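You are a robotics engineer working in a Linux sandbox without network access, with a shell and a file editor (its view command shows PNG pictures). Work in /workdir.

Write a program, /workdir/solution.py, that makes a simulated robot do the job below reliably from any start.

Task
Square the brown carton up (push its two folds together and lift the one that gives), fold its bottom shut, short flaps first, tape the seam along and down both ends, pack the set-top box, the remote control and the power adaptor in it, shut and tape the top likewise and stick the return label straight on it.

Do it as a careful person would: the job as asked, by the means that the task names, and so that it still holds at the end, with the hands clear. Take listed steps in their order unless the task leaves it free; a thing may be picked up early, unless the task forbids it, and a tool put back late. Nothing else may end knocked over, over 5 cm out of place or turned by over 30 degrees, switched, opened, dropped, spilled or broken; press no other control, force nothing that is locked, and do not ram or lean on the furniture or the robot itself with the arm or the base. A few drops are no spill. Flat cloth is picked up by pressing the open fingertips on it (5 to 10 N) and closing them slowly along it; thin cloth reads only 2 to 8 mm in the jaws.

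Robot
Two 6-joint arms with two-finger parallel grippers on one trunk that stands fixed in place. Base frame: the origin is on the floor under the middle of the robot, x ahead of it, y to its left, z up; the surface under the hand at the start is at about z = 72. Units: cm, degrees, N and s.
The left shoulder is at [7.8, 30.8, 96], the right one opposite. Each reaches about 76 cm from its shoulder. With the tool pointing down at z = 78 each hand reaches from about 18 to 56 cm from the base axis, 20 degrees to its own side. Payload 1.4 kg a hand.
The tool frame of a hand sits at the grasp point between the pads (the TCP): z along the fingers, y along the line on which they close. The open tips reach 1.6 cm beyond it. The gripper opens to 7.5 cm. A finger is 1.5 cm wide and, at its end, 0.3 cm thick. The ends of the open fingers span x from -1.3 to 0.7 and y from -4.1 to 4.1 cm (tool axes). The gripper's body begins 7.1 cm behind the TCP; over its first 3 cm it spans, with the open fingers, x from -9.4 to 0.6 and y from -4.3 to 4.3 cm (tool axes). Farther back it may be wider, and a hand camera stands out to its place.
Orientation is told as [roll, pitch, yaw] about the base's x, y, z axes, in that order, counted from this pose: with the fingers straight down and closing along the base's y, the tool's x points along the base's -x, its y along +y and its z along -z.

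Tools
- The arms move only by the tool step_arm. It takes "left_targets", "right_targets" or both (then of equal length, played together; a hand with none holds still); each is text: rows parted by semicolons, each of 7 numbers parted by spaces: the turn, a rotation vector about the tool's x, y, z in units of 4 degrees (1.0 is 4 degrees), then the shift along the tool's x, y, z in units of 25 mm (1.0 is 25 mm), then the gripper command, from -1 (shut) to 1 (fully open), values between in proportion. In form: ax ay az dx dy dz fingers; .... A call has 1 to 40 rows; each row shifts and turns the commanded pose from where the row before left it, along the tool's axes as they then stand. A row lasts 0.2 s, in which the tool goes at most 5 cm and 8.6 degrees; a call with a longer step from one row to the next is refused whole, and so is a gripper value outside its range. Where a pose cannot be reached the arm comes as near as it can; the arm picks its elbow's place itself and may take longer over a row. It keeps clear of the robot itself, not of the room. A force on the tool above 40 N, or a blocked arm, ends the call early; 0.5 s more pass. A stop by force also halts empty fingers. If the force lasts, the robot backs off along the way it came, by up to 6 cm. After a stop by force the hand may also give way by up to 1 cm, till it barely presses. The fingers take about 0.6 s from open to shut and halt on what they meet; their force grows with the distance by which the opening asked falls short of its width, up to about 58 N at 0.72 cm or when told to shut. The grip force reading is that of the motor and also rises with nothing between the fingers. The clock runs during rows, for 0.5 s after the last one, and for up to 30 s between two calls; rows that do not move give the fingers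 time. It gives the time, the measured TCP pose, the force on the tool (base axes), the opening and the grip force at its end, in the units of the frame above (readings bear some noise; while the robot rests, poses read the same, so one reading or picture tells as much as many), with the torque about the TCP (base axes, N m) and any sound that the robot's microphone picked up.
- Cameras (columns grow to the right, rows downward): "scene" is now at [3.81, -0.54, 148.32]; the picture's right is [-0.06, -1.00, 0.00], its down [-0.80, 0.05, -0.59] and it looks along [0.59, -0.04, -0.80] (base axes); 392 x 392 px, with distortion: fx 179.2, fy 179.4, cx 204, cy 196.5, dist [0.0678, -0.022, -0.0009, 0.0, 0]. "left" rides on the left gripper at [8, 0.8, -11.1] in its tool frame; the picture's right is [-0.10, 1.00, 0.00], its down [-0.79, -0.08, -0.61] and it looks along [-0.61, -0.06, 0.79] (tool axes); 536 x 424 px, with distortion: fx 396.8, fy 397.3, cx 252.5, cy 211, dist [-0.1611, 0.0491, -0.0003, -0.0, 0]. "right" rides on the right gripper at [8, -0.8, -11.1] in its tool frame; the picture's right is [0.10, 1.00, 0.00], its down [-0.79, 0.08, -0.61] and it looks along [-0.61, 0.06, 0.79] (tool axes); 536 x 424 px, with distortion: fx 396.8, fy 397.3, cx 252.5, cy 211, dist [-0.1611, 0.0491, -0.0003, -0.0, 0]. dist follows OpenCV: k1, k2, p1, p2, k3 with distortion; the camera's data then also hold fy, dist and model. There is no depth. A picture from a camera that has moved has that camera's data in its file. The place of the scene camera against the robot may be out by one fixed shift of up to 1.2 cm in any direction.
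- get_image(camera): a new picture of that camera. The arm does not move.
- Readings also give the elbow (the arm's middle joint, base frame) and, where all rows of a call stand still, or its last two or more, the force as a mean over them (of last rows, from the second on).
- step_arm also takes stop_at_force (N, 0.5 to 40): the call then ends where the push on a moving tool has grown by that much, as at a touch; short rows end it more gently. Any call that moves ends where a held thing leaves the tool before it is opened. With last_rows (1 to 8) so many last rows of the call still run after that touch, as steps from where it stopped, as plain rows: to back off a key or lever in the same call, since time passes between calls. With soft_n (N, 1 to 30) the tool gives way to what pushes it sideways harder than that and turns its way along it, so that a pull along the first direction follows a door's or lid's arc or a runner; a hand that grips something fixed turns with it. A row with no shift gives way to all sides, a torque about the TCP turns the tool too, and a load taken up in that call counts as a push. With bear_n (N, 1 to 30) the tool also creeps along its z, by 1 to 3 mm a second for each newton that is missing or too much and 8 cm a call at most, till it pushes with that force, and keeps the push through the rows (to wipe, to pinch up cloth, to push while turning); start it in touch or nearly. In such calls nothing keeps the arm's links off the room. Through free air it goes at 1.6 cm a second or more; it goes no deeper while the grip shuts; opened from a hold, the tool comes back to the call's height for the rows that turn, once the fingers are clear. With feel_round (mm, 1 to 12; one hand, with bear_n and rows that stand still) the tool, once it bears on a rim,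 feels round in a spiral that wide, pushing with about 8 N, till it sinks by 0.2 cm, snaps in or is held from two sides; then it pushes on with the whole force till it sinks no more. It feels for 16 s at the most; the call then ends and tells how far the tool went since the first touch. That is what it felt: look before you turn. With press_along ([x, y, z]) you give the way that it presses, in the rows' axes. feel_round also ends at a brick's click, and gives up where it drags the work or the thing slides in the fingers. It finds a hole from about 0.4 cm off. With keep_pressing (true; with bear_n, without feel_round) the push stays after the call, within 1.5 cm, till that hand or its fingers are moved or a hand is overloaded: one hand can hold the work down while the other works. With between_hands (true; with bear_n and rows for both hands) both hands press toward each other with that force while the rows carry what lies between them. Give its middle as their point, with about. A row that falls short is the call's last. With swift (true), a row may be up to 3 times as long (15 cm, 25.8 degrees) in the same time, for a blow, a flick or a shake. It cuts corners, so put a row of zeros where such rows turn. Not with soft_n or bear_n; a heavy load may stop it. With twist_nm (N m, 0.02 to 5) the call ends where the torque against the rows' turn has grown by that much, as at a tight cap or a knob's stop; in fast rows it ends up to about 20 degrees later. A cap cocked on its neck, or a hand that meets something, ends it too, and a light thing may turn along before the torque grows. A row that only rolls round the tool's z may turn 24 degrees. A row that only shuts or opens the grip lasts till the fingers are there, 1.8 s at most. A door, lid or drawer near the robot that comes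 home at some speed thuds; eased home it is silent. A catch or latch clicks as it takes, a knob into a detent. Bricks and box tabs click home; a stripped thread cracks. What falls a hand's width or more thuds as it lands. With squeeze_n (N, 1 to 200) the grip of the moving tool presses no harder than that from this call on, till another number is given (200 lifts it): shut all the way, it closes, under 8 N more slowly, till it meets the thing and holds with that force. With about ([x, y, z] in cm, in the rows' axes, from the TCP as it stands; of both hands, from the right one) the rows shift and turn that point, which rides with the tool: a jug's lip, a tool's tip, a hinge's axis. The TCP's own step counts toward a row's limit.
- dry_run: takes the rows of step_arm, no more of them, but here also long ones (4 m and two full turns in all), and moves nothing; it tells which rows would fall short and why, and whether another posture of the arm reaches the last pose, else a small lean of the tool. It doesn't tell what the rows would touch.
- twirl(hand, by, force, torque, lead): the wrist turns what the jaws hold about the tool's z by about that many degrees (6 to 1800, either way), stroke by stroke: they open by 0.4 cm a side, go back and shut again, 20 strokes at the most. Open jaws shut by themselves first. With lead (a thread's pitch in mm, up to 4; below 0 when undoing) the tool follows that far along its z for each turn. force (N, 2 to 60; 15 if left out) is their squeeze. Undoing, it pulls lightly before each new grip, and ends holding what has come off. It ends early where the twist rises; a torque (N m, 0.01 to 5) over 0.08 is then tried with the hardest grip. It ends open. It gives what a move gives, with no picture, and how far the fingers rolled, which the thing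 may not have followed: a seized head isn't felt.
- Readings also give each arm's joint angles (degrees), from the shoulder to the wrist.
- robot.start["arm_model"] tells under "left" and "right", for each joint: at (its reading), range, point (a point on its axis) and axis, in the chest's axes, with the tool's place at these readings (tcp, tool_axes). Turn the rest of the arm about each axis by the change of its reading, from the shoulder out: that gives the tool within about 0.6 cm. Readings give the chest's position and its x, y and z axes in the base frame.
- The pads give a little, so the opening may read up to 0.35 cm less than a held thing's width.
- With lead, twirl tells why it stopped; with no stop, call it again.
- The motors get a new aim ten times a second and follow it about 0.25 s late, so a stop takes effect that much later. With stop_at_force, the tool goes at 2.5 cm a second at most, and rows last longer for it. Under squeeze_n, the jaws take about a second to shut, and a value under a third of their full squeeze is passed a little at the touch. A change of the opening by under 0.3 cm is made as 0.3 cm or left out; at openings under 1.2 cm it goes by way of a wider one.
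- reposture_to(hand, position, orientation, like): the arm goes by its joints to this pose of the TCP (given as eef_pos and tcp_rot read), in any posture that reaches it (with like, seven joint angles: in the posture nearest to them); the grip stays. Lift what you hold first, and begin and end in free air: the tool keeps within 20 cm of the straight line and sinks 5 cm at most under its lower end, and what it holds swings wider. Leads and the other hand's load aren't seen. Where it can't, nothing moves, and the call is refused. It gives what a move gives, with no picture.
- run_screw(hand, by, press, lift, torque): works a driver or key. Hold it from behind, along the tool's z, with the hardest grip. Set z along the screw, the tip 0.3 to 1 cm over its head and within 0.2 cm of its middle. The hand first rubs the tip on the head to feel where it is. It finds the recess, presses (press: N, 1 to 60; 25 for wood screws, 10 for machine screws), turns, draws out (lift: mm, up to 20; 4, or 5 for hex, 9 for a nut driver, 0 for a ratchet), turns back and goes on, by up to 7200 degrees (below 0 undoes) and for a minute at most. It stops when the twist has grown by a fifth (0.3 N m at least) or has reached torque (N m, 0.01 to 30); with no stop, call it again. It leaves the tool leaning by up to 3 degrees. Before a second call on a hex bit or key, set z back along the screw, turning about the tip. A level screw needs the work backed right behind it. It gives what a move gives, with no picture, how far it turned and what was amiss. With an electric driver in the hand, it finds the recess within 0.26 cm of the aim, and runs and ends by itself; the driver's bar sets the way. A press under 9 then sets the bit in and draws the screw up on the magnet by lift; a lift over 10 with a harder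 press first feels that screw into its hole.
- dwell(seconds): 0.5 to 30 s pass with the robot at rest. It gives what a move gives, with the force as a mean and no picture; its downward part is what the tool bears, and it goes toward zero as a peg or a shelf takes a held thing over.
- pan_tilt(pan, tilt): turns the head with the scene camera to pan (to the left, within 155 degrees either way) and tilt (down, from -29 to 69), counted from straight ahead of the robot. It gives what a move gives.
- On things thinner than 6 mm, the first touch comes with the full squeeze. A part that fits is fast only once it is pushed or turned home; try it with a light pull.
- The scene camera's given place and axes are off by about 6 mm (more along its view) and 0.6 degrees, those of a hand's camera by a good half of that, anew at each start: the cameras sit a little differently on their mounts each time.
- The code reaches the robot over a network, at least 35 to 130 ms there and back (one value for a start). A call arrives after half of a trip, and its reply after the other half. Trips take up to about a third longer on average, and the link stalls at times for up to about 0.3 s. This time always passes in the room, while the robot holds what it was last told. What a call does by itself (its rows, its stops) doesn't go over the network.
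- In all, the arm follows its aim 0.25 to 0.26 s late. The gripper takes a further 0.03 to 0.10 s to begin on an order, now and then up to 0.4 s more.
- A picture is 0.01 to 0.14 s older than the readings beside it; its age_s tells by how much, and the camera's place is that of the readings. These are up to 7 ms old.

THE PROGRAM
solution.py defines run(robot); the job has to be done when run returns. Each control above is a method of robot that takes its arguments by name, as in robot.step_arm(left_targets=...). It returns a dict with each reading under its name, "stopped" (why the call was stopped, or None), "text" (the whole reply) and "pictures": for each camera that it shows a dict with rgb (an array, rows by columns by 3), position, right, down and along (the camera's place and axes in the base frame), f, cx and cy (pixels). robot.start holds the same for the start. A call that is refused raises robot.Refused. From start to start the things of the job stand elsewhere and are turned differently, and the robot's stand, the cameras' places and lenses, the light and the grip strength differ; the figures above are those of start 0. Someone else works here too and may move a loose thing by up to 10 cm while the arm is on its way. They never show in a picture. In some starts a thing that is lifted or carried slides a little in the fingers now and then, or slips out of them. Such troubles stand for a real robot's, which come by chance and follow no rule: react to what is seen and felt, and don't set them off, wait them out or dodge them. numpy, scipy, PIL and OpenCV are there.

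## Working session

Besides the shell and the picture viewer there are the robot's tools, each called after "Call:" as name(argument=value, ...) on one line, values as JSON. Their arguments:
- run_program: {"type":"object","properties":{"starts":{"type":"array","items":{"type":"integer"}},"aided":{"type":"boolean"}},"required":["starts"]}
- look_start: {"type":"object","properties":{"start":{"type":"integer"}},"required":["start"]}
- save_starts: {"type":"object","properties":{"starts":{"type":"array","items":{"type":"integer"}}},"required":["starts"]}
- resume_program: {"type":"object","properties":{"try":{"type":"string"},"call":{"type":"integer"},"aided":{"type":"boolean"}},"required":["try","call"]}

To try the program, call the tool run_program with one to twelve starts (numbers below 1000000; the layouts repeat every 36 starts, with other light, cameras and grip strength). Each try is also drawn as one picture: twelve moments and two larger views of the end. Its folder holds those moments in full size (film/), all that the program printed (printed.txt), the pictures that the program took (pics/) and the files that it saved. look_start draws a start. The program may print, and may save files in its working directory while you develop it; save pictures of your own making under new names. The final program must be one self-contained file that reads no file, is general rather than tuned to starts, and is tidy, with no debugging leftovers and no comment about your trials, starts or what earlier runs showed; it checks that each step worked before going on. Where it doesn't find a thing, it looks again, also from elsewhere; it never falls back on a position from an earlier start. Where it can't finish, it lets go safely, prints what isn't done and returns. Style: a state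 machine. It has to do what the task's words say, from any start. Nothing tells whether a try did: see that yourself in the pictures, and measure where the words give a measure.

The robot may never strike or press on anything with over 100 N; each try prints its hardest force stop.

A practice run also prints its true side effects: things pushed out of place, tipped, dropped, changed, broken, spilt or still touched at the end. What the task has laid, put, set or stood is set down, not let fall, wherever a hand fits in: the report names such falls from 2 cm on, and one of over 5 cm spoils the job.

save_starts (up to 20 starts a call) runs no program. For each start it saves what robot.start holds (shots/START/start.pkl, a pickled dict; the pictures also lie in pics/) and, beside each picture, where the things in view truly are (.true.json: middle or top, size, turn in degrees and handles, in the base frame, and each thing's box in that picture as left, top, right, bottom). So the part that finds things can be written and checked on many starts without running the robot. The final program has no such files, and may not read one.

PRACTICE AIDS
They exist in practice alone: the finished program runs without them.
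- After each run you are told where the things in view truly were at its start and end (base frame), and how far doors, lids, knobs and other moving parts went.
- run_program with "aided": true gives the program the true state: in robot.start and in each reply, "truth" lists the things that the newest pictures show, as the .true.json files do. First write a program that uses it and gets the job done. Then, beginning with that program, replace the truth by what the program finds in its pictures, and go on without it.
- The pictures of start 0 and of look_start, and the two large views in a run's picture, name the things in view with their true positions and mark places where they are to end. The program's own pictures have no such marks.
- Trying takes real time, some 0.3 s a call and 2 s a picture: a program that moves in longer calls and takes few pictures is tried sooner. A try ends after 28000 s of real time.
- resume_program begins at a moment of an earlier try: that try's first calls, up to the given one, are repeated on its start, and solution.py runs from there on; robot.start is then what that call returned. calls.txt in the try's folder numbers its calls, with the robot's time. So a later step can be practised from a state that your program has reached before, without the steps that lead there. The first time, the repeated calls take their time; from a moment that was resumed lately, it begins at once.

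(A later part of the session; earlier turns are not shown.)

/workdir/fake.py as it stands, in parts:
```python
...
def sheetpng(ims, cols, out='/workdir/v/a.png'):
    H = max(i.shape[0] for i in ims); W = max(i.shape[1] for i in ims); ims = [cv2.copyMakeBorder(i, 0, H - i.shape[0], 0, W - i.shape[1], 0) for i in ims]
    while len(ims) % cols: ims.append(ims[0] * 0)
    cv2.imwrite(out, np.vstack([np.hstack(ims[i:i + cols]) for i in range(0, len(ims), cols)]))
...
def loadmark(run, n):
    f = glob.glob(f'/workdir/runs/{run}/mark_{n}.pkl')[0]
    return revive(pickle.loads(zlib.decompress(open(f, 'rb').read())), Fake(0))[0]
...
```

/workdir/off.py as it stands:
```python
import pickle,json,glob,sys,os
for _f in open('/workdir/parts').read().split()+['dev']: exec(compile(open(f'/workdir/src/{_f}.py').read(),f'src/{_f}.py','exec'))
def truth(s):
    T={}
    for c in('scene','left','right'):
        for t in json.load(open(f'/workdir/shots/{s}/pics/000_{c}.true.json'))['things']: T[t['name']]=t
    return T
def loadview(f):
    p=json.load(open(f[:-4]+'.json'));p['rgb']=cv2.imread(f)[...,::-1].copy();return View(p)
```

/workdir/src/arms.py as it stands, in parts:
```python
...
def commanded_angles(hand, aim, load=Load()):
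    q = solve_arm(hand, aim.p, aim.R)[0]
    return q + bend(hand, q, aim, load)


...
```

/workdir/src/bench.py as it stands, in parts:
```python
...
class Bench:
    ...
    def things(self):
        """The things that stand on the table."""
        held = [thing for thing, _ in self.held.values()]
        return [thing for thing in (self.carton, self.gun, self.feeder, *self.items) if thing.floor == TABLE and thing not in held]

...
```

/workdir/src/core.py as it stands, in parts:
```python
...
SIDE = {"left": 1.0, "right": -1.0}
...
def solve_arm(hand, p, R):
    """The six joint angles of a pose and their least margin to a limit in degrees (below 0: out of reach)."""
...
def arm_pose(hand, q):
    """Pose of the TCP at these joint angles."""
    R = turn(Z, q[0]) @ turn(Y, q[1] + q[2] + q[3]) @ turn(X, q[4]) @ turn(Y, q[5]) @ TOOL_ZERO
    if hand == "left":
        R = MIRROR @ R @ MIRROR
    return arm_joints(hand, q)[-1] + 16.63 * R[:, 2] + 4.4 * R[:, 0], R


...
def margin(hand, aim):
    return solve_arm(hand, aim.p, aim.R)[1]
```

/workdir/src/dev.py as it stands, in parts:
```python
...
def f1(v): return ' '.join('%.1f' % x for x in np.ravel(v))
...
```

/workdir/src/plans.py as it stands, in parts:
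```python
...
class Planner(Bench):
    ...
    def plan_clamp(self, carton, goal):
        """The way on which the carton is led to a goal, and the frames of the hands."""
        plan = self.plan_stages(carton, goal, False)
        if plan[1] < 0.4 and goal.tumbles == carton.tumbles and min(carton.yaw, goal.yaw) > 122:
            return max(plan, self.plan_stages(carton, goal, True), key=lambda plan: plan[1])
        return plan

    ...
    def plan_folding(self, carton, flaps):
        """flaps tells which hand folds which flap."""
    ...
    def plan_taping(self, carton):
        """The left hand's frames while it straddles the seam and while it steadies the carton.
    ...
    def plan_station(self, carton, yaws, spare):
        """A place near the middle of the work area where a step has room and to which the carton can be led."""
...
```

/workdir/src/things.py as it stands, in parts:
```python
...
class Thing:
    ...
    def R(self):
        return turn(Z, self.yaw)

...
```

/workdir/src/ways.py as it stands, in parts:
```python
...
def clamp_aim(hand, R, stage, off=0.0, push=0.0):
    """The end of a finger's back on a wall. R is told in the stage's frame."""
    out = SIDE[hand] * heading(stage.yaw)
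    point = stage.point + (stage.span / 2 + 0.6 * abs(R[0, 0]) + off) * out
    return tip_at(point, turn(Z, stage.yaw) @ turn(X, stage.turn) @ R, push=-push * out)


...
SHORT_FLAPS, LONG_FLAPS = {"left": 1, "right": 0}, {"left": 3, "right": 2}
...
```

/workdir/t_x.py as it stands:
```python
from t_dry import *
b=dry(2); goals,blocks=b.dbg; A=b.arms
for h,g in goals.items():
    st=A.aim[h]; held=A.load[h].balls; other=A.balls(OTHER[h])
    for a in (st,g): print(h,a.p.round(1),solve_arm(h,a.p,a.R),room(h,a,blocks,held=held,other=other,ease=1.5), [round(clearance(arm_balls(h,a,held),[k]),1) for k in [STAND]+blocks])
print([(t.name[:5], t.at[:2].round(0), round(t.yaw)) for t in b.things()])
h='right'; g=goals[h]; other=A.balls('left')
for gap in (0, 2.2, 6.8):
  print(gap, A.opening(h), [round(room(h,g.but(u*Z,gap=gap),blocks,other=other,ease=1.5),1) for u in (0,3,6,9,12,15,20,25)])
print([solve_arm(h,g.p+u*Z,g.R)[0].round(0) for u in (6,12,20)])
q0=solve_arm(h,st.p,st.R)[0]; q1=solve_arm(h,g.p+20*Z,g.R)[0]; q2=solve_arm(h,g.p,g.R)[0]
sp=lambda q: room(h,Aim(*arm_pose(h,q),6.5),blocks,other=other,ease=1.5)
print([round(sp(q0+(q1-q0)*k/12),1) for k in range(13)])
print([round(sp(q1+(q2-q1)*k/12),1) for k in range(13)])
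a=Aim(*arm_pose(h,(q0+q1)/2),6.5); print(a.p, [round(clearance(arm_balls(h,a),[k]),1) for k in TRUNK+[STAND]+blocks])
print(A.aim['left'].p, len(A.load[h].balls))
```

```bash
cd /workdir && cat src/plans.py src/bench.py
```

```text
# ---------------------------------------------------------------- choosing places and postures

STATION = vec(45, -15, 0)


class Planner(Bench):
    """Chooses places for the things and postures for the hands; each plan ends with the room that it leaves."""

    def frames(self, options, trials, blocks, enough=1.2, girth=0.0):
        """For each hand the first tool frame with enough room, else the best.

        trials(hand, R) lists the aims of a move, each with the blocks that the fingertips touch then; girth keeps the arms farther apart."""
        chosen, stands, least = {}, itertools.repeat(None), np.inf
        for hand, frames in options.items():
            chosen[hand], spare = best_of(frames, lambda R: (room(hand, aim, blocks, touched, other=other)
                                                             for (aim, touched), other in zip(trials(hand, R), stands)), enough)
            stands, least = [arm_balls(hand, aim) + (0, 0, 0, girth) for aim, _ in trials(hand, chosen[hand])], min(least, spare)
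        return chosen, least

    def space(self, thing, place):
        """How far a thing would stay from the others at a place."""
        return clearance(place.balls(), [STAND, *self.reserved, *self.others(thing)])

    def places(self, thing, xs, ys, yaws, cost, gap, real=None):
        """The free ones of some places for a thing, the cheapest first."""
        places = sorted((thing.but(at=vec(x, y, 0), yaw=yaw) for x in xs for y in ys for yaw in yaws), key=cost)
        return (place for place in places if self.table.inside(place.at) > place.footing and self.space(real or thing, place) >= gap)

    def plan_squaring(self, flat):
        """The pitches of the hands that square a flat carton up."""
        blocks, along = self.obstacles(self.carton)[1:], heading(flat.yaw)

        def spares(hand, pitch):
            stops = ((2, 1.3, 0), (2, 0, 0), (2, 1.3, 5), *([(2, 13.5, 6)] if hand == "left" else [(70, 0, 0), (100, 0, 0), (146, 0, 0)]))
            for angle, off, up in stops:
                aim = squaring_aim(hand, flat, pitch, angle).but(up * Z - SIDE[hand] * off * along)
                yield min(room(hand, aim, blocks), hand_balls(aim, 3)[:, 2].min() - TABLE + 0.5, margin(hand, aim) / 10 - 0.5)

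        found = {hand: best_of((10, 20, 30, 0), lambda pitch: spares(hand, pitch), 2.0) for hand in SIDE}
        return {hand: pitch for hand, (pitch, _) in found.items()}, min(clearance(leaning_wall(flat).balls(), blocks), *(s for _, s in found.values()))

    def plan_drag(self, thing, goal, points, first=0.0):
        """points tells where each hand touches the thing, first at which share of the way they come down."""
        def trials(hand, R):
            slab = Block.between((0, -200, 0), (200, 200, thing.height + points[hand][2]))
            for share, up in ((first, 0), (1, 0), (0.5, 0), (first, 5), (1, 5)):
                yield dragging_aim(thing.towards(goal, share), points[hand], R, up), [slab, *thing.blocks() * (share < 0)]

        options = {hand: postures(hand, thing.at, range(8, 76, 8), (0, 45, -45)) for hand in points}
        return self.frames(options, trials, self.obstacles(thing)[1:], girth=7)

    def plan_clamp(self, carton, goal):
        """The way on which the carton is led to a goal, and the frames of the hands."""
        plan = self.plan_stages(carton, goal, False)
        if plan[1] < 0.4 and goal.tumbles == carton.tumbles and min(carton.yaw, goal.yaw) > 122:
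            return max(plan, self.plan_stages(carton, goal, True), key=lambda plan: plan[1])
        return plan

    def plan_stages(self, carton, goal, crosswise):
        way, tipping = [Stage(carton, goal, k, crosswise) for k in range(len(Stage.TUMBLE))], goal.tumbles > carton.tumbles
        height = 25 if tipping else carton.bulk()[0].size[2]

        def trials(hand, R):
            for k, off, up in [(k, 0.3, 0) for k in (-1, 0, 2, 4)] + [(k, 3, up) for k in (0, -1) for up in (0, 2)]:
                slab = Block(level(way[k].point, TABLE + height / 2), (way[k].span, 40, height), turn(Z, way[k].yaw))
                yield clamp_aim(hand, R, way[k], off).but(up * Z), [slab]

        def options(hand):
            pitches = (60, 55, 65, 50, 70, 45) if tipping else (10, 0, 20, 30, 40, -10, -20, 50, 60, 70)
            steep = [(pitch, lean, 45) for lean in (24, 17, 10, 3) for pitch in (30, 45, 15) if not tipping]
            for pitch, lean, roll in [*itertools.product(pitches, (40, 46, 35, 31), [0]), *steep]:
                yield turn(X, -pitch) @ axes(leaning(SIDE[hand] * X, lean), Y) @ turn(Z, SIDE[hand] * roll)

        frames, spare = self.frames({hand: options(hand) for hand in SIDE}, trials, self.obstacles(self.carton))
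        return (way, frames), min(spare, *(clearance(stage.bulk.balls(4), [STAND, *self.others(self.carton)]) + 0.5 for stage in way[2:]))

    def plan_folding(self, carton, flaps):
        """flaps tells which hand folds which flap."""
        def trials(hand, R):
            k = flaps[hand]
            hinge, out, _ = carton.hinge(k)
            wall = Block(hinge - 6.2 * Z - out, (2, carton.WIDTH if k < 2 else carton.LENGTH, 10), turn(Z, bearing(out)))
            standing = [flap_block(carton, j, -8, False) for j in (2, 3) if k < 2]
            for angle in (145 if k < 2 else 92, 0, 45, 80):
                yield flap_aim(carton, k, R, angle), [flap_block(carton, k, angle, True), wall, *standing]
            yield flap_aim(carton, k, R, 0, 2.5).but(3 * Z), [flap_block(carton, k, 0, True), *standing]
            if k >= 2:
                yield flap_aim(carton, k, R, 6, inset=2.2), [flap_block(carton, k, 6, True), wall]

        def frames(hand, k):
            hinge, out, _ = carton.hinge(k)
            if k < 2:
                return [axes(leaning(out, lean, -carton.away, pitch), -carton.away) for pitch in (19, 15, 24, 29) for lean in (9, 5, 14)]
            return [R for R in postures(hand, hinge, range(20, 70, 7), (0, 30, -30, 60, -60, 90, -90)) if -0.85 < R[:, 2] @ out / -R[2, 2] < -0.3]

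        return self.frames({hand: frames(hand, k) for hand, k in flaps.items()}, trials, self.obstacles(self.carton), 0.7 if flaps is SHORT_FLAPS else 1.2)

    def plan_taping(self, carton):
        """The left hand's frames while it straddles the seam and while it steadies the carton.

        The robot refuses commands that bring the right palm near the left arm's links, so these are kept well apart."""
        blocks, body = self.obstacles(self.carton, self.gun), [carton.body()]
        gun = Grasp("right", *next(self.gun.holds())).load(self.gun)
        first, second = ([roller_aim(carton, *row) for row in rows] for rows in ((TAPE_START[0], *TAPE_UP[::2], *TAPE_ON), TAPE_DOWN + TAPE_OFF))
        gun_room = min(min(room("right", aim, blocks, held=gun.balls), room("right", aim, body)) for aim in first + second)
        if gun_room < -1:
            return None, None, gun_room
        start, middle, *stands = (arm_balls("right", aim, gun.balls) for aim in (first[0], first[-1], *second[::2], second[-2]))
        palms = np.concatenate([placed(HAND_BODY, *arm_pose("right", commanded_angles("right", aim.but(2.2 * carton.away), gun)))
                                for aim in second[1:len(TAPE_DOWN)]])

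        def straddling(R):
            for up, stand in ((0.5, middle), (7, start), (4, middle)):
                yield room("left", straddle_aim(carton, R, up), blocks, body, other=stand)

        def steadying(R):
            for back, stand in ((5, middle), *((0.3, stand) for stand in stands)):
                yield room("left", steady_aim(carton, R, back), blocks, body, other=stand, ease=7)
            yield 0.5 * apart(palms, link_balls("left", commanded_angles("left", steady_aim(carton, R, 0, 16)))) - 4.6

        options = [axes(leaning(carton.along, pitch, carton.away, side), carton.along) for side in (0, 8, -8) for pitch in (42, 50, 58)]
        straddle, straddle_room = best_of(options, straddling, 1.0)
        steady, steady_room = best_of(postures("left", carton.rim, range(36, 76, 8), (0, 30, -30, 60, -60, 90, -90)), steadying, 1.2)
        return straddle, steady, min(gun_room, straddle_room, steady_room)

    def plan_labelling(self, carton):
        """The left hand's frames for peeling and for laying, the label's place across the carton, the right hand's frame."""
        blocks, body = self.obstacles(self.carton), [carton.body()]
        round_feeder = self.obstacles(self.carton, self.feeder) + body

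        def left_room(option):
            slant, peeling, side, laying, across = option
            for back, gap in ((9.5, 0), (0, 2.5), (5, 2.5)):
                yield room("left", peeling_aim(self.feeder, pinch_frame(side, slant, peeling), back, gap), round_feeder)
            for up, back in ((0.6, 0), (7, 0), (3, 5)):
                yield room("left", laying_aim(label_place(carton, across), pinch_frame(side, slant, laying), up, 0, back), blocks, body)

        options = itertools.product((0, -20, -40), (15, 22, 8, 30), (1, -1), (28, 34), (-3.7, 3.7))
        (slant, peeling, side, laying, across), first = best_of(options, left_room, 0.8)
        label, laying = label_place(carton, across), pinch_frame(side, slant, laying)
        left = arm_balls("left", laying_aim(label, laying, 1))
        pressing, second = best_of(postures("right", carton.rim, range(8, 50, 8), (0, 45, -45) if first > 0 else (0,)),
                                   lambda R: (room("right", dab_aim(label, R, along, 0, up), blocks, body, other=other)
                                              for along, up, other in ((0.5, 0, left), (-4.5, 0, None), (4.5, 0, left), (6, 6, left))), 1.0)
        return pinch_frame(side, slant, peeling), laying, across, pressing, min(first, second)

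    def home_room(self, carton):
        """The room for laying the gun back where it was, beside the carton."""
        blocks, home = self.obstacles(self.carton, self.gun)[1:] + carton.blocks(), self.gun_home
        return min(clearance(home.balls(), carton.blocks()) - 1.5,
                   max(room("right", Grasp("right", *hold).aim(home, 5), blocks) for hold in home.holds()))

    def grasp_room(self, grasp, thing, place, more=()):
        """The room for a hand that takes a thing at a place, or leaves it there."""
        blocks, gap = [*self.obstacles(thing)[1:], *more], grasp.gap
        spare = room(grasp.hand, grasp.aim(place, gap), blocks, [TABLE_TOP] * (thing is self.gun))
        return spare if spare < 0 else min(spare, room(grasp.hand, grasp.hover(place, gap), blocks))

    def pinches(self, thing):
        """The grasps that reach a thing where it lies; tight ones only for want of others."""
        for holds in (thing.holds(), thing.tight_holds()):
            grasps = [grasp for grasp in (Grasp(hand, *hold) for hold in holds for hand in thing.hands) if self.grasp_room(grasp, thing, thing) > 0.3]
            if grasps:
                break
        return grasps

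    def plan_relay(self, thing, wanted, ideal):
        """A grasp that reaches a thing, and a place from which one of the wanted grasps can then take it."""
        firsts = self.pinches(thing)

        def cost(place):
            return norm((place.at - ideal) * (0.5, 1, 0)) + abs(wrap(place.yaw - thing.yaw)) / 8

        def best_grasp(grasps, place, enough, more=()):
            return best_of(grasps, lambda grasp: [self.grasp_room(grasp, thing, place, more)], enough)

        def spares(place):
            yield min(max(grasp.reach - norm(level(place.at - shoulder(grasp.hand))) for grasp in grasps) for grasps in (firsts, wanted))
            yield 0.3 * self.space(thing, place)
            yield best_grasp(wanted, place, 1.2, self.reserved)[1]
            yield 2 * best_grasp(firsts, place, 0.6)[1]

        if not firsts or not wanted:
            return None
        xs = np.arange(max(26, self.table.front + 4.5), 70, 3)
        place, _ = best_of(self.places(thing, xs, np.arange(-72, 12, 2), range(-180, 180, 15), cost, 1), spares, 1.2, 0.3)
        return place and (best_grasp(firsts, place, 0.6)[0], place)

    def plan_nudge(self, item):
        """The nearest place where an item could be pinched, and the hand that can push it there."""
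        grasps = [Grasp(hand, *hold) for hold in item.holds() for hand in SIDE if abs(hold[1][2, 1]) < 0.05]

        def spares(option):
            place, hand = option
            yield max(self.grasp_room(grasp, item, place) for grasp in grasps)
            yield 0.5 + min(self.space(item, item.towards(place, share)) + 2 * (share < 0.3) for share in np.linspace(0.1, 1, 10))
            yield self.plan_drag(item, *nudge(item, place, hand))[1]

        hands = [hand for hand in SIDE if norm(level(item.at - shoulder(hand))) < 76]
        places = self.places(item, np.arange(26, 66, 3), np.arange(-60, 28, 3), [item.yaw], lambda place: norm(place.at - item.at), 2)
        return best_of(itertools.islice(((place, hand) for place in places if norm(place.at - item.at) > 3 for hand in hands), 300), spares, 1.0, -0.3)

    def work_place(self):
        """The upright, open carton where it will stand for packing."""
        x = max(43, self.table.front + 11)
        return Carton(vec(x, 0.6 * x - 43, 0), 90).but(tumbles=3)

    def alone(self, item):
        """The bench without the other items."""
        bench = copy.copy(self)
        bench.items = [item]
        return bench

    def shut_in(self, item):
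        """Whether no hand could get round an item with the carton at its work place."""
        later = self.alone(item)
        later.carton = self.work_place().but(known=True, LENGTH=Carton.LENGTH + 3, WIDTH=Carton.WIDTH + 3)
        return not any(grasp.width == item.width for grasp in later.pinches(item))

    def plan_packing(self, item, grasp, carton):
        """The item's place in the carton and the hand's lean there."""
        shifts, across, up, yaw, lean = item.berth
        places = [packed(item, carton, along, across, TABLE + 0.7 + up, yaw + flip) for along in shifts for flip in (0, 180)]
        blocks = self.obstacles(self.carton, item)[1:] + carton_walls(carton)
        place, spare = best_of(places, lambda place: (room(grasp.hand, aim, blocks) for aim in packing_way(grasp, place, carton, lean)[::-1]), 0.9)
        return place, lean, spare

    def packing_grasps(self, item, carton):
        """The grasps with which an item can be lowered into the carton."""
        grasps = [Grasp(hand, *hold) for hold in item.holds(12) for hand in SIDE]
        spares = [self.plan_packing(item, grasp, carton)[2] for grasp in grasps]
        return [grasp for grasp, spare in zip(grasps, spares) if spare > min(0.3, max(spares) - 0.3)], max(spares)

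    def plan_station(self, carton, yaws, spare):
        """A place near the middle of the work area where a step has room and to which the carton can be led."""
        def cost(place):
            return norm(place.at - STATION) + abs(place.yaw - yaws[0]) / 3

        def spares(place):
            yield self.plan_clamp(self.carton, place)[1] + 0.3
            yield spare(place)

        places = self.places(carton, np.arange(39, 56, 2), np.arange(-35, -6, 2), yaws, cost, 0.8, self.carton)
        near = best_of(itertools.islice(places, 30), spares, 0.7)
        if near[1] >= 0.45:
            return near
        far = best_of(itertools.islice(places, 220), spares, 0.45, near[1])
        return near if far[0] is None else far


# ---------------------------------------------------------------- knowing where things are

class Moved(Trouble):
    """A thing is no longer where it was when the move was planned."""


class Bench:
    """What is known of the table and the things on it, and the ways to look at them and get to them."""

    def __init__(self, robot):
        self.arms = Arms(robot)
        self.eyes = Eyes(self.arms)
        self.table, self.carton, self.gun, self.feeder = None, FlatCarton(), Gun(), Feeder()
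        self.items, self.held, self.reserved = [SetTopBox(), Remote(), Adaptor()], {}, []
        self.label, self.gun_home = None, None

    def things(self):
        """The things that stand on the table."""
        held = [thing for thing, _ in self.held.values()]
        return [thing for thing in (self.carton, self.gun, self.feeder, *self.items) if thing.floor == TABLE and thing not in held]

    def others(self, *but):
        return [self.table.leaflet] + [block for thing in self.things() if thing.known and thing not in but for block in thing.blocks()]

    def obstacles(self, *but):
        if self.table is None:
            return [Block.between((0, -200, 0), (200, 200, TABLE + 10))]
        beside = Block.between((self.table.front + 5, -200, 0), (200, self.table.right - 8, TABLE + 14))
        return [TABLE_TOP, beside, *self.others(*but)]

    def rest(self, *hands):
        self.arms.travel({hand: rest_aim(hand) for hand in hands or SIDE}, self.obstacles())

    def views(self, *hands):
        return [self.eyes.view(camera) for camera in ("scene", *hands)]

    def cleared(self, view, thing):
        """A view without the other things that could hide a thing or be taken for it."""
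        known = [other for other in self.things() if other.known and other is not thing]
        if isinstance(thing, Card):
            known = [other for other in known if other is self.gun or norm(other.at - view.at) < norm(thing.at - view.at)]
        blocks = [block for other in known if other is not self.carton for block in other.blocks()] + [self.table.leaflet] * (thing.name != "carton")
        view = view.without([block.balls(50) for block in blocks], 0.2)
        if isinstance(thing, Item):
            view.open &= self.table.inside(view.spots(TABLE)) > 0.3
        if self.carton in known and isinstance(self.carton, Carton) and thing.floor == TABLE:
            look = self.carton.look(view)
            view.open &= ~(look.cover(self.carton.faces()) & (cv2.morphologyEx(look.likeness, cv2.MORPH_CLOSE, np.ones((7, 7))) > 0.3))
        return view

    def best_fit(self, guesses, views, within):
        """Of some guesses at a thing, the one that fits the views best within some distance of its place; and how well.

        An item shows few edges, so it counts as lying where it did unless another place fits clearly better."""
        def rating(thing):
            """How well a placing fits, and by how much another has to fit better."""
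            seen, filled = np.array([look.agreement(thing.faces()) for look in looks]).T
            return seen @ filled / max(seen.sum(), 0.5), 0.15 if seen.sum() > 0.6 else 0.4

        spots, found = plan_spots(TABLE), []
        for guess in guesses:
            allowed = (self.table.inside(spots) > -1) & (np.linalg.norm(spots - level(guess.at, TABLE), axis=-1) < within)
            looks = [guess.look(view) for view in views]
            above = [look for look in looks[1:] if look.view.at[2] > guess.height + 14 and look.agreement(guess.faces())[0] > 0.3]
            starts = [guess] * guess.known + [searched(guess, look, allowed) for look in looks[:1] + above]
            for k, start in enumerate(starts):
                if all(start.way_from(before) > 2 for before in starts[:k]):
                    thing = fitted(start, looks)
                    quality = rating(thing)[0]
                    stays = isinstance(guess, Item) and guess.known and thing.way_from(guess) > 1.3 and quality < sum(rating(guess))
                    found.append((sum(look.score(thing.faces()) for look in looks), quality, guess if stays else thing))
        return max(found, key=lambda entry: entry[0])[:0:-1]

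    def spot(self, thing, views, guesses=None, within=14.0):
        """Brings what is known of a thing up to date, if the views show it."""
        views = [self.cleared(view, thing) for view in views[:1] + list(filter(thing.shown_by, views[1:]))]
        found, quality = self.best_fit(guesses or [thing], views, within if thing.known else 200)
        if quality >= 0.5:
            thing.__class__, thing.__dict__ = type(found), dict(vars(found), known=True)
        return quality >= 0.5

    def locate(self, thing, views, guesses=None):
        """Finds a thing in the views, or else anywhere on the table with the arms out of the way, or else from close by."""
        if self.spot(thing, views, guesses, 200 if isinstance(thing, Item) else 14):
            return
        self.rest()
        views = self.views()
        if self.spot(thing, views, guesses, 200):
            return
        for hand in SIDE:
            if hand not in self.held:
                target = level(thing.at, TABLE) if thing.known else vec(self.table.front + 25, self.table.left - 44 + 24 * SIDE[hand], TABLE)
                for aim in self.eyes.lookouts(hand, target, self.obstacles(), 2, (30, 48), (25, 80)):
                    self.arms.travel({hand: aim}, self.obstacles())
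                    if self.spot(thing, [self.eyes.view(hand)], guesses, 200):
                        return
                self.rest(hand)
        raise Trouble(f"the {thing.name} is not to be seen")

    def missing(self, thing, views):
        """Whether the views show a thing's place, and in it some bare table instead of the thing."""
        gone = []
        for view in filter(thing.shown_by, views):
            look = thing.look(self.cleared(view, thing))
            seen, filled = look.agreement(thing.faces())
            if seen > 0.6 and view.takes_in(thing.faces()):
                bare = (1 - neutral(view)) * (1 - look.likeness) * (view.light > 0.3)
                gone.append(filled < 0.5 and bare[look.cover(thing.faces()) & look.view.open].mean() > 0.25)
        return bool(gone) and all(gone)

    def follow(self, things, views):
        """Finds again those of some things that are seen to have left their place; tells whether there were any."""
        moved = False
        for thing in things:
            if thing is not self.carton and thing.shows and self.missing(thing, views):
                before = thing.but()
                moved |= self.spot(thing, views) and thing.way_from(before) > 2
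        return moved

    def look_round(self, guesses=None):
        """Finds the carton, and any other thing that has left its place."""
        views = self.views()
        self.locate(self.carton, views, guesses)
        for thing in self.things():
            if not thing.known:
                self.locate(thing, views)
        self.follow(self.things(), views)
        return views[0]

    def come_to(self, thing, aims, touched=()):
        """Brings the hands to their aims near a thing and looks once more at it."""
        self.arms.travel(aims, self.obstacles(*touched))
        self.look_closely(thing, *aims)

    def check_unmoved(self, thing):
        seen = thing.but()
        if self.spot(seen, self.views()) and seen.way_from(thing) > 2:
            vars(thing).update(vars(seen))
            raise Moved(f"the {thing.name} has been moved")

    def look_closely(self, thing, *hands):
        before = thing.but()
        self.arms.settle(*hands)
        views = self.views(*hands)
        if not self.spot(thing, views) and (thing is self.carton or self.missing(thing, views)):
            raise Trouble(f"the {thing.name} is not to be seen")
        if thing.way_from(before) > 3:
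            raise Moved(f"the {thing.name} has been moved")
        tips = [level(self.arms.now(hand).tip) for hand in hands]
        if self.follow([other for other in self.things() if other is not thing and cdist([other.at], tips).min() < 22], views):
            raise Moved("a thing near the hands has been moved")
```

View /workdir/runs/161_start27/film.png

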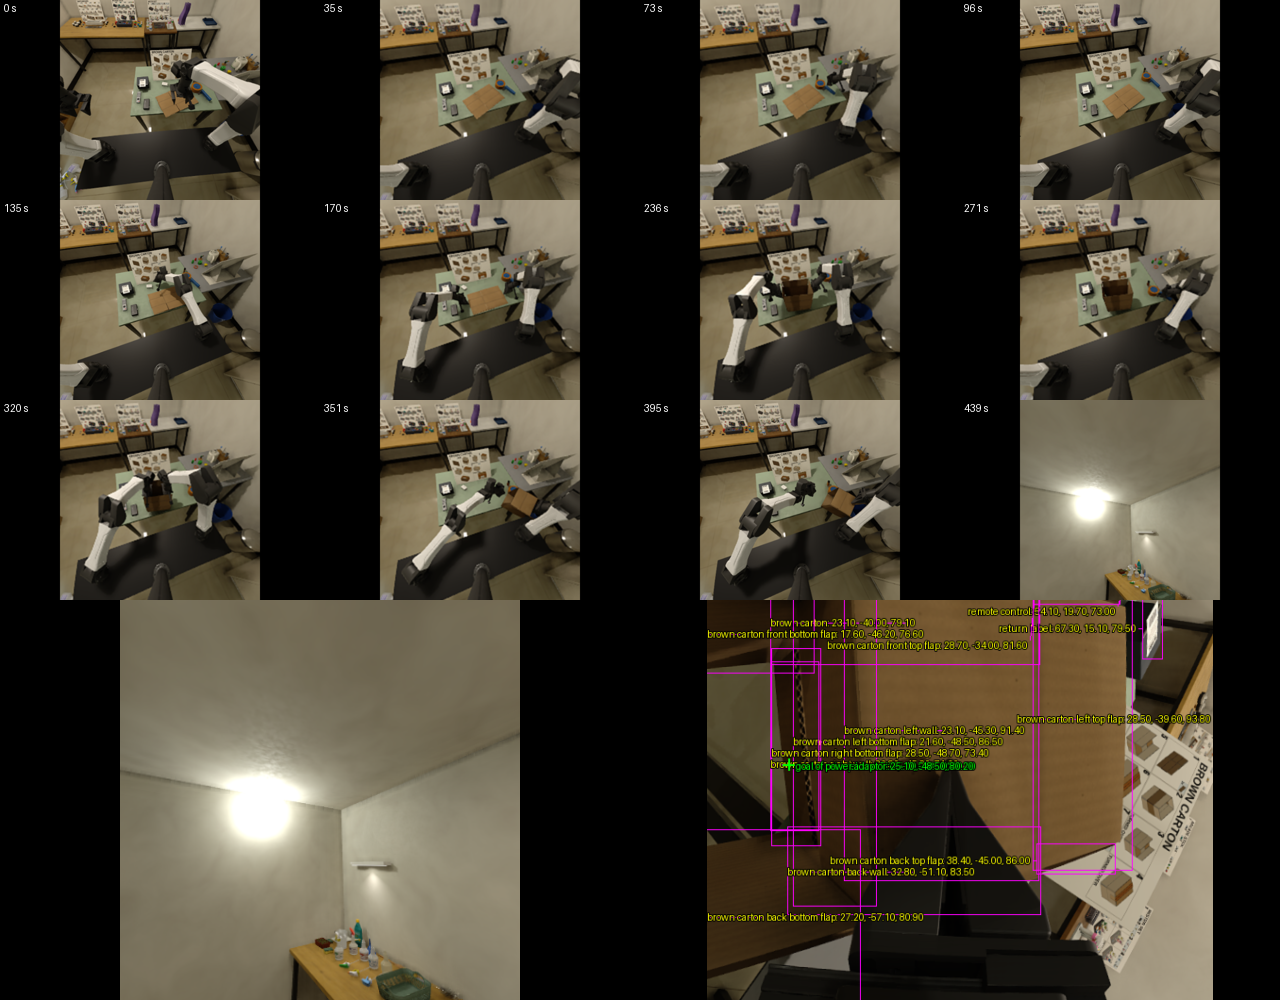

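```bash
cd /workdir && sed -n '163,192p' runs/161_start27/calls.txt | cut -c1-200; echo; sed -n '541,553p' runs/161_start13/calls.txt | cut -c1-160; ls runs/161_start13 | head -50 | tr '\n' ' '; cat fake.py | head -70
```

```text
163 275.9 s get_image
164 280.6 s step_arm
165 281.5 s step_arm
166 282.3 s step_arm
167 283.1 s step_arm
168 283.3 s get_image
169 283.4 s get_image
170 283.6 s get_image
171 285.2 s step_arm
172 286.0 s step_arm
173 286.9 s step_arm
174 287.9 s step_arm
175 288.8 s step_arm
176 289.6 s step_arm
177 290.5 s step_arm
178 291.5 s step_arm
179 292.6 s step_arm
180 293.9 s step_arm
181 295.0 s step_arm
182 296.0 s step_arm
183 297.1 s step_arm
184 298.1 s step_arm
185 299.2 s step_arm
186 319.8 s dwell
187 320.9 s step_arm
188 322.6 s step_arm
189 323.8 s step_arm
190 328.8 s step_arm
191 328.9 s get_image
192 330.1 s step_arm

541 843.9 s step_arm
542 843.9 s get_image
543 857.3 s step_arm
544 857.3 s get_image
545 857.4 s get_image
546 857.4 s get_image
547 858.6 s step_arm
548 860.8 s step_arm
549 863.1 s step_arm
550 864.6 s step_arm
551 866.2 s step_arm
552 870.8 s step_arm
553 870.9 s get_image
calls.txt film film.png mark_0.pkl mark_100.pkl mark_127.pkl mark_144.pkl mark_146.pkl mark_169.pkl mark_192.pkl mark_241.pkl mark_335.pkl mark_344.pkl mark_372.pkl mark_384.pkl mark_386.pkl mark_40.pkl mark_436.pkl mark_485.pkl mark_515.pkl mark_516.pkl mark_541.pkl mark_552.pkl mark_567.pkl mark_579.pkl mark_595.pkl mark_61.pkl mark_86.pkl mark_98.pkl pics printed.txt solution.py spots.pkl from off import *
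class Fake:
    """ideal arms; pictures replayed from a run folder"""
    class Refused(Exception): pass
    def __init__(s, start, folder=None):
        s.start = pickle.load(open(f'/workdir/shots/{start}/start.pkl', 'rb')); s.r = dict(s.start); s.r['stopped'] = None; s.r['text'] = ''; s.t = 0
        s.pics = sorted(glob.glob(f'{folder}/pics/*.png'))[3:] if folder else []
        s.pose = {h: (vec(*s.r[h + '_eef_pos']), Rotation.from_euler('xyz', s.r[h + '_tcp_rot'], degrees=True).as_matrix() @ DOWN) for h in SIDE}; s.width = {h: 0 for h in SIDE}
    def step_arm(s, left_targets=None, right_targets=None, **k):
        for h, t in (('left', left_targets), ('right', right_targets)):
            if not t: continue
            p, R = s.pose[h]
            for row in t.split(';'):
                v = vec(*map(float, row.split())); p = p + R @ v[3:6] * 2.5; R = R @ from_rotvec(v[:3] * 4)
            s.pose[h] = p, R; s.r[h + '_eef_pos'] = list(p); s.r[h + '_tcp_rot'] = list(to_rpy(R)); s.r[h + '_opening'] = max(s.width[h], (v[6] + 1) * 3.75)
        s.t += 0.5 + 0.2 * len((left_targets or right_targets).split(';')); s.r['t'] = s.t
        return dict(s.r)
    def pan_tilt(s, **k): return dict(s.r)
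    def dwell(s, seconds): s.t += seconds; return dict(s.r)
    def get_image(s, camera):
        f = s.pics.pop(0); assert camera in f, (camera, f)
        p = json.load(open(f[:-4] + '.json')); p['rgb'] = cv2.imread(f)[..., ::-1].copy()
        return dict(s.r, pictures={camera: p})
def drawn(v, faces, scale=1.0, pts=None, flip=False):
    im = cv2.resize(np.clip(v.rgb[..., ::-1] * 150 * (.5 + .5 * v.open[..., None]), 0, 255).astype(np.uint8), None, fx=scale, fy=scale, interpolation=cv2.INTER_CUBIC if scale > 1 else cv2.INTER_AREA)
    for q in v.project(faces): cv2.polylines(im, [np.round(((np.clip(q, -2000, 2000) + .5) * scale - .5) * 16).astype(np.int32)], True, (0, 255, 255), 1, cv2.LINE_AA, 4)
    return im[::-1, ::-1].copy() if flip else im
def sheetpng(ims, cols, out='/workdir/v/a.png'):
    H = max(i.shape[0] for i in ims); W = max(i.shape[1] for i in ims); ims = [cv2.copyMakeBorder(i, 0, H - i.shape[0], 0, W - i.shape[1], 0) for i in ims]
    while len(ims) % cols: ims.append(ims[0] * 0)
    cv2.imwrite(out, np.vstack([np.hstack(ims[i:i + cols]) for i in range(0, len(ims), cols)]))
def world(s, C=None):
    d = pickle.load(open('/workdir/layouts.pkl', 'rb'))[s]; b = (C or Planner)(Fake(s)); tb = b.table = object.__new__(Table)
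    tb.front, tb.left = d['front'], d['left']; tb.back, tb.right = tb.front + 68, tb.left - 87
    tb.leaflet = Block.between((0, d['ly'] - 46, 0), (24, d['ly'], 32)).placed(vec(d['lx'], 0, TABLE), turn(Y, 28))
    b.carton = FlatCarton(*d['flat']); b.gun = Gun(*d['blue tape gun']); b.feeder = Feeder(d['return label'][0], d['return label'][1] + 90)
    b.items = [C(*d[C.name]) for C in (SetTopBox, Remote, Adaptor)]
    for t in b.things(): t.known = True
    return b
def loadmark(run, n):
    f = glob.glob(f'/workdir/runs/{run}/mark_{n}.pkl')[0]
    return revive(pickle.loads(zlib.decompress(open(f, 'rb').read())), Fake(0))[0]
def runview(job, f, rest=True):
    """a picture of a run as the program saw it (arms at rest masked)"""
    cam = f.split('_')[-1][:-4]; v = loadview(f); E = job.eyes
    v.at, v.R = E.place(cam, E.told(cam, v), E.fix[cam], job.arms.offset.get(cam))
    if cam == 'scene' and rest: v = v.without(sum((arm_parts(h, rest_aim(h)) for h in SIDE), []), .9)
    v.balance(E.colour[cam]); return v
def closeviews(job, fs, gap=0.0):
    """pictures taken together, the arms masked where their own cameras say they are"""
    E=job.eyes; cams=[f.split('_')[-1][:-4] for f in fs]; vs=[loadview(f) for f in fs]; aims={h:rest_aim(h) for h in SIDE}
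    for c,v in zip(cams,vs):
        if c!='scene': aims[c]=Aim(*arm_pose(c,E.told(c,v)+job.arms.offset[c]),gap)
    out=[]
    for c,v in zip(cams,vs):
        v.at,v.R=E.place(c,E.told(c,v),E.fix[c],job.arms.offset.get(c))
        for h in SIDE:
            parts=arm_parts(h,aims[h]); v=v.without(parts[:3],.35) if h==c else v.without(parts,.9)
        v.balance(E.colour[c]); out.append(v)
    return out
```

```bash
cd /workdir && cat src/body.py && cat > /tmp/a.py <<'E'
from fake import *
for n in (541,595):
    j=loadmark('161_start13',n); c=j.carton
    sp=lambda place: min(j.plan_taping(place)[2], j.plan_folding(place, LONG_FLAPS)[1])
    g,then=j.plan_station(c,j.TAPE_YAWS,sp); print(c.at,c.yaw,sp(c),g.at,g.yaw,then)
    (way,fr),s=j.plan_clamp(c,g); print(s,way[0].span)
    for st in way[::2]:
        for h in SIDE:
            a=clamp_aim(h,fr[h],st,0,7); q=solve_arm(h,a.p,a.R)[0]; qc=commanded_angles(h,a)
            print(h,f1(a.tip),'z',f1(a.R[:,2]),'q',f1(q),'off',f1(arm_pose(h,qc)[0]-a.p), 'marg %.0f'%margin(h,a))
print([ (t.name,f1(t.at),t.yaw) for t in j.things()], j.arms.offset, j.arms.trim)
E
OMP_NUM_THREADS=1 python /tmp/a.py 2>&1 || (cp /tmp/a.py t_x.py; OMP_NUM_THREADS=1 python t_x.py); ls runs/161_start13/pics | tail -24 | tr '\n' ' '
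```

```text
# ---------------------------------------------------------------- room for the arms

def finger_balls():
    depth = np.arange(0, 7.4, 1.2)
    back, thick = np.interp(depth, (0, 5.5, 7.3), (-1.2, -4.5, -9)), np.interp(depth, (0, 2, 7), (0.3, 0.7, 3))
    return np.array([(x, y, 1.6 - d, 0) for d, b, t in zip(depth, back, thick)
                     for x in np.linspace(b, 0.7, round((0.7 - b) / 2) + 1) for y in (0, t)])


FINGER = finger_balls()
PALM = Block.between((-9.4, -5, -10), (0.6, 5, -7.1)).balls(3.0)
HAND_BODY = np.r_[PALM, Block.between((6.7, -2, -12.6), (9.5, 2, -9.8)).balls(3.0),
                  np.linspace((-4.4, 0, -13, 3.8), (-4.4, 0, -17, 3.8), 2), np.linspace((0, 0, -16, 0.5), (6, 0, -12.5, 0.5), 4)]
LINK_RADIUS = 4.2
LINK_SHARES = np.r_[np.linspace(*np.eye(5)[:2], 5)[2:], np.linspace(*np.eye(5)[2:4], 6), np.eye(5)[4:]]
LEVERS = np.radians((55, 55, 42, 24, 20, 12))
STAND = Block.between((-30, -50, 0), (16.5, 50, 85.5))
TRUNK = [Block((0, y, 96), (27, 17, 30)) for y in (-30, 30)] + [Block((0, 0, 120), (12, 14, 80))]
TABLE_TOP = Block.between((-200, -200, 0), (200, 200, TABLE))
NOTHING = np.zeros((0, 4))


@functools.lru_cache(64)
def hand_outline(gap, skip):
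    finger = FINGER[FINGER[:, 2] <= 1.6 - skip] + (0, gap / 2, 0, 0)
    return np.concatenate([finger, finger * (1, -1, 1, 1), HAND_BODY])


def hand_balls(aim, skip=0.0, held=NOTHING):
    """Outline of a hand and of what it holds, without the last centimetres of its fingers."""
    return placed(np.concatenate([hand_outline(round(aim.gap or 0.0, 1), skip), held]), aim.p, aim.R)


def link_balls(hand, q):
    return np.column_stack([LINK_SHARES @ arm_joints(hand, q), np.full(len(LINK_SHARES), LINK_RADIUS)])


def arm_balls(hand, aim, held=NOTHING):
    return np.concatenate([hand_balls(aim, held=held), link_balls(hand, solve_arm(hand, aim.p, aim.R)[0])])


def room(hand, aim, blocks, touched=(), held=NOTHING, other=None, ease=5.0):
    """What a pose has to spare: from the joints' limits (ease degrees count as a centimetre), from things,
    from the other arm and, beyond the fingertips, from what they touch."""
    q, reach = solve_arm(hand, aim.p, aim.R)
    spare = min(reach / ease - 0.4, 2.5)
    if spare < -0.4:
        return spare - 3
    own, links = hand_balls(aim, held=held), link_balls(hand, q)
    whole = np.concatenate([own, links])
    spare = min(spare, clearance(own, TRUNK), clearance(whole, [STAND, *blocks]) - 0.3)
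    if spare > -1 and len(touched):
        balls = np.concatenate([hand_balls(aim, 2.0), links])
        scale = 8 / np.minimum(np.abs((balls[:, :3] - aim.tip) @ aim.R[:, 2]) + (balls[:, 3] > 0) * 8 + 0.1, 8)
        spare = min(spare, (gaps(balls, touched) * scale).min())
    if spare > -1 and other is not None:
        spare = min(spare, apart(whole, other) - 1.5)
    return float(spare)


def postures(hand, point, tilts=range(0, 76, 8), rolls=(0, 45, -45, 90, -90)):
    """Tool frames for a hand at a point: every lean of the fingers, with a few rolls about them."""
    back = unit(level(shoulder(hand) - point))
    upright = axes(-Z, back)
    for tilt in tilts:
        for way in np.arange(0, 360, max(12, 500 / (tilt + 1))):
            leaning = turn(turn(Z, way) @ np.cross(Z, back), tilt) @ upright
            for roll in rolls:
                yield leaning @ turn(Z, roll)


def rest_aim(hand):
    """Beside the table, out of the head camera's sight."""
    return Aim(*arm_pose(hand, vec(-48, 8, 98, 72, 90, 0)))


def find_way(hand, start, goal, spare, wanted=1.8):
    """Joint angles to swing through from one aim to another, with the wanted room if it can be had; spare(aim) tells the room at a pose."""
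    ends = [solve_arm(hand, aim.p, aim.R)[0] for aim in (start, goal)]
    tight = [spare(start), spare(goal)]

    def free(q):
        aim = Aim(*arm_pose(hand, q), start.gap)
        need = min(wanted, *(s - 0.3 + 0.06 * np.abs(q - end) @ LEVERS for s, end in zip(tight, ends)))
        return spare(aim) >= need

    def passable(a, b):
        count = math.ceil(np.abs(a - b) @ LEVERS / 3.5) + 1
        return all(free(a + (b - a) * k / count) for k in sorted(range(1, count), key=lambda k: -(k & -k)))

    if passable(*ends):
        return ends[1:]
    rest = rest_aim(hand)
    seeds = ends + [solve_arm(hand, rest.p, rest.R)[0]]
    for aim in (start, goal):
        ways = [away * way for away in (5, 11) for way in (Z, -aim.R[:, 2], unit(Z - aim.R[:, 2]))] + [20 * Z, 28 * Z]
        seeds += [solve_arm(hand, aim.p + way, aim.R)[0] for way in ways]
    for q, lift in itertools.product(ends, (5, 30)):
        seeds += [vec(q[0], lift, 85 - lift, 70, *q[4:]), vec(q[0], lift, 85 - lift, 70, 90, q[5] / 2)]
    nodes, known, rng = ends + [q for q in seeds[2:] if free(q)], {}, np.random.default_rng(0)
    for spread in (8, 14, 24, 36):
        guesses = rng.dirichlet(np.full(len(seeds), 0.15), 45) @ seeds + rng.normal(0, spread, (45, 6)) - (0, spread, 0, 0, 0, 0)
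        nodes += [q for q in guesses if free(q)]
        cost = cdist(nodes * LEVERS, nodes * LEVERS) + 6
        for (i, j), good in known.items():
            cost[i, j] = cost[j, i] = cost[i, j] * good
        for _ in range(70):
            before, path = dijkstra(cost, indices=0, return_predecessors=True)[1], [1]
            while path[0] > 0:
                path.insert(0, before[path[0]])
            if path[0] < 0:
                break
            for i, j in zip(path, path[1:]):
                if (i, j) not in known:
                    known[i, j] = passable(nodes[i], nodes[j])
                if not known[i, j]:
                    cost[i, j] = cost[j, i] = 0
                    break
            else:
                return [nodes[i] for i in path[1:]]
    if wanted < 0.5:
        raise Trouble(f"no free way for the {hand} arm")
    return find_way(hand, start, goal, spare, wanted - 0.7)


def arm_parts(hand, aim):
    """The fingers, the palm, the rest of the hand and the links, each a group of balls with a convex outline."""
    balls, n = hand_balls(aim), len(FINGER)
    links = np.r_[[(*shoulder(hand), 5.0)], link_balls(hand, solve_arm(hand, aim.p, aim.R)[0])]
    return np.split(balls, (n, 2 * n, 2 * n + len(PALM))) + [links[k:k + 2] for k in range(len(links) - 1)]
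[ 41.47 -16.36   0.  ] 88.70780521777642 -5.113602163165728 [ 45. -19.   0.] 136 0.7855907414961347
0.49499474821099554 22.6
left 41.7 -5.1 79.2 z 0.1 -0.6 -0.8 q 31.9 43.8 96.5 9.4 60.9 35.0 off -0.3 -2.9 2.1 marg 59
right 41.2 -27.7 79.2 z 0.8 0.5 -0.4 q -16.1 26.2 156.5 -56.5 46.6 -10.1 off -1.6 2.9 0.2 marg 19
left 39.8 -6.3 79.2 z 0.3 -0.6 -0.8 q 37.1 37.3 110.4 -5.5 72.8 53.9 off 1.1 -3.0 3.2 marg 64
right 45.5 -28.2 79.2 z 0.6 0.7 -0.4 q -18.3 31.4 134.1 -24.4 33.4 -29.4 off -2.5 3.2 0.0 marg 31
left 38.1 -8.4 79.2 z 0.4 -0.5 -0.8 q 44.8 34.5 116.5 -12.0 87.8 72.2 off 2.2 -3.1 4.2 marg 46
right 49.5 -27.9 79.2 z 0.4 0.8 -0.4 q -17.1 43.0 105.2 15.6 26.5 -55.4 off -2.8 3.0 0.0 marg 25
left 36.9 -11.2 79.2 z 0.6 -0.4 -0.8 q 53.5 35.6 113.9 -8.6 103.7 91.0 off 2.9 -2.7 4.4 marg 27
right 53.1 -26.8 79.2 z 0.1 0.9 -0.4 q -14.2 63.2 64.1 63.1 25.8 -84.9 off -2.8 2.4 -0.0 marg 24
[ 45.4  -19.05   0.  ] 125.91346719329486 -1.5823378482673411 [ 45. -19.   0.] 136 0.7855907414961347
0.49499474821099554 22.6
left 38.8 -9.9 79.2 z 0.5 -0.4 -0.8 q 47.3 36.3 113.1 -10.3 93.2 78.3 off 2.5 -3.0 4.4 marg 40
right 52.0 -28.2 79.2 z 0.3 0.9 -0.4 q -16.5 51.5 87.4 35.3 25.5 -66.9 off -2.7 2.9 -0.0 marg 24
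left 38.1 -10.3 79.2 z 0.5 -0.4 -0.8 q 49.3 35.8 113.9 -10.3 96.7 82.5 off 2.6 -2.9 4.4 marg 36
right 52.4 -27.8 79.2 z 0.2 0.9 -0.4 q -15.8 55.0 80.2 44.4 25.4 -73.1 off -2.8 2.7 -0.0 marg 23
left 37.5 -10.7 79.2 z 0.5 -0.4 -0.8 q 51.4 35.6 114.1 -9.7 100.3 86.7 off 2.8 -2.8 4.5 marg 31
right 52.8 -27.3 79.2 z 0.2 0.9 -0.4 q -15.0 58.9 72.5 53.7 25.5 -79.1 off -2.8 2.5 -0.0 marg 23
left 36.9 -11.2 79.2 z 0.6 -0.4 -0.8 q 53.5 35.6 113.9 -8.6 103.7 91.0 off 2.9 -2.7 4.4 marg 27
right 53.1 -26.8 79.2 z 0.1 0.9 -0.4 q -14.2 63.2 64.1 63.1 25.8 -84.9 off -2.8 2.4 -0.0 marg 24
[('carton', '45.4 -19.0 0.0', np.float64(125.91346719329486)), ('tape gun', '41.2 -59.8 0.0', np.float64(11.14147978703538)), ('label feeder', '51.9 4.1 0.0', np.float64(-12.579399165853108))] {'left': array([-1.39,  0.76,  0.41,  5.1 , -0.33,  1.86]), 'right': array([ 0.08,  0.27,  0.37,  1.62,  1.49, -0.34])} {'left': array([-0.01, -0.03,  0.26,  1.48, -0.17, -0.21]), 'right': array([ 0.1 , -0.66,  0.2 , -1.54,  0.59,  0.06])}
602_scene.json 602_scene.png 605_scene.json 605_scene.png 606_left.json 606_left.png 607_right.json 607_right.png 614_scene.json 614_scene.png 619_scene.json 619_scene.png 620_left.json 620_left.png 621_right.json 621_right.png 630_scene.json 630_scene.png 633_scene.json 633_scene.png 634_left.json 634_left.png 635_right.json 635_right.png 
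```

```bash
cd /workdir && ls runs/161_start13/film; sed -n '596,610p' runs/161_start13/calls.txt | tr '\n' ';'; cat > t_x.py <<'E'
from fake import *
P='runs/161_start13/'
ims=[cv2.imread(P+'pics/633_scene.png')[100:300,110:330], cv2.imread(P+'pics/634_left.png'), cv2.imread(P+'pics/635_right.png')]
ims[0]=cv2.resize(ims[0],None,fx=2.1,fy=2.1,interpolation=cv2.INTER_CUBIC)
fs=sorted(glob.glob(P+'film/*'))[-2]
ims.append(cv2.resize(cv2.imread(fs),(424,424)))
sheetpng(ims,2)
E
python t_x.py
```

```text
00_0s.png
01_144s.png
02_309s.png
03_544s.png
04_621s.png
05_661s.png
06_726s.png
07_755s.png
08_793s.png
09_871s.png
10_930s.png
11_993s.png
596 960.8 s get_image;597 974.6 s step_arm;598 975.4 s step_arm;599 975.4 s get_image;600 975.5 s get_image;601 975.6 s get_image;602 976.9 s step_arm;603 977.6 s step_arm;604 979.8 s step_arm;605 981.5 s step_arm;606 983.0 s step_arm;607 984.6 s step_arm;608 989.6 s step_arm;609 992.6 s pan_tilt;
```

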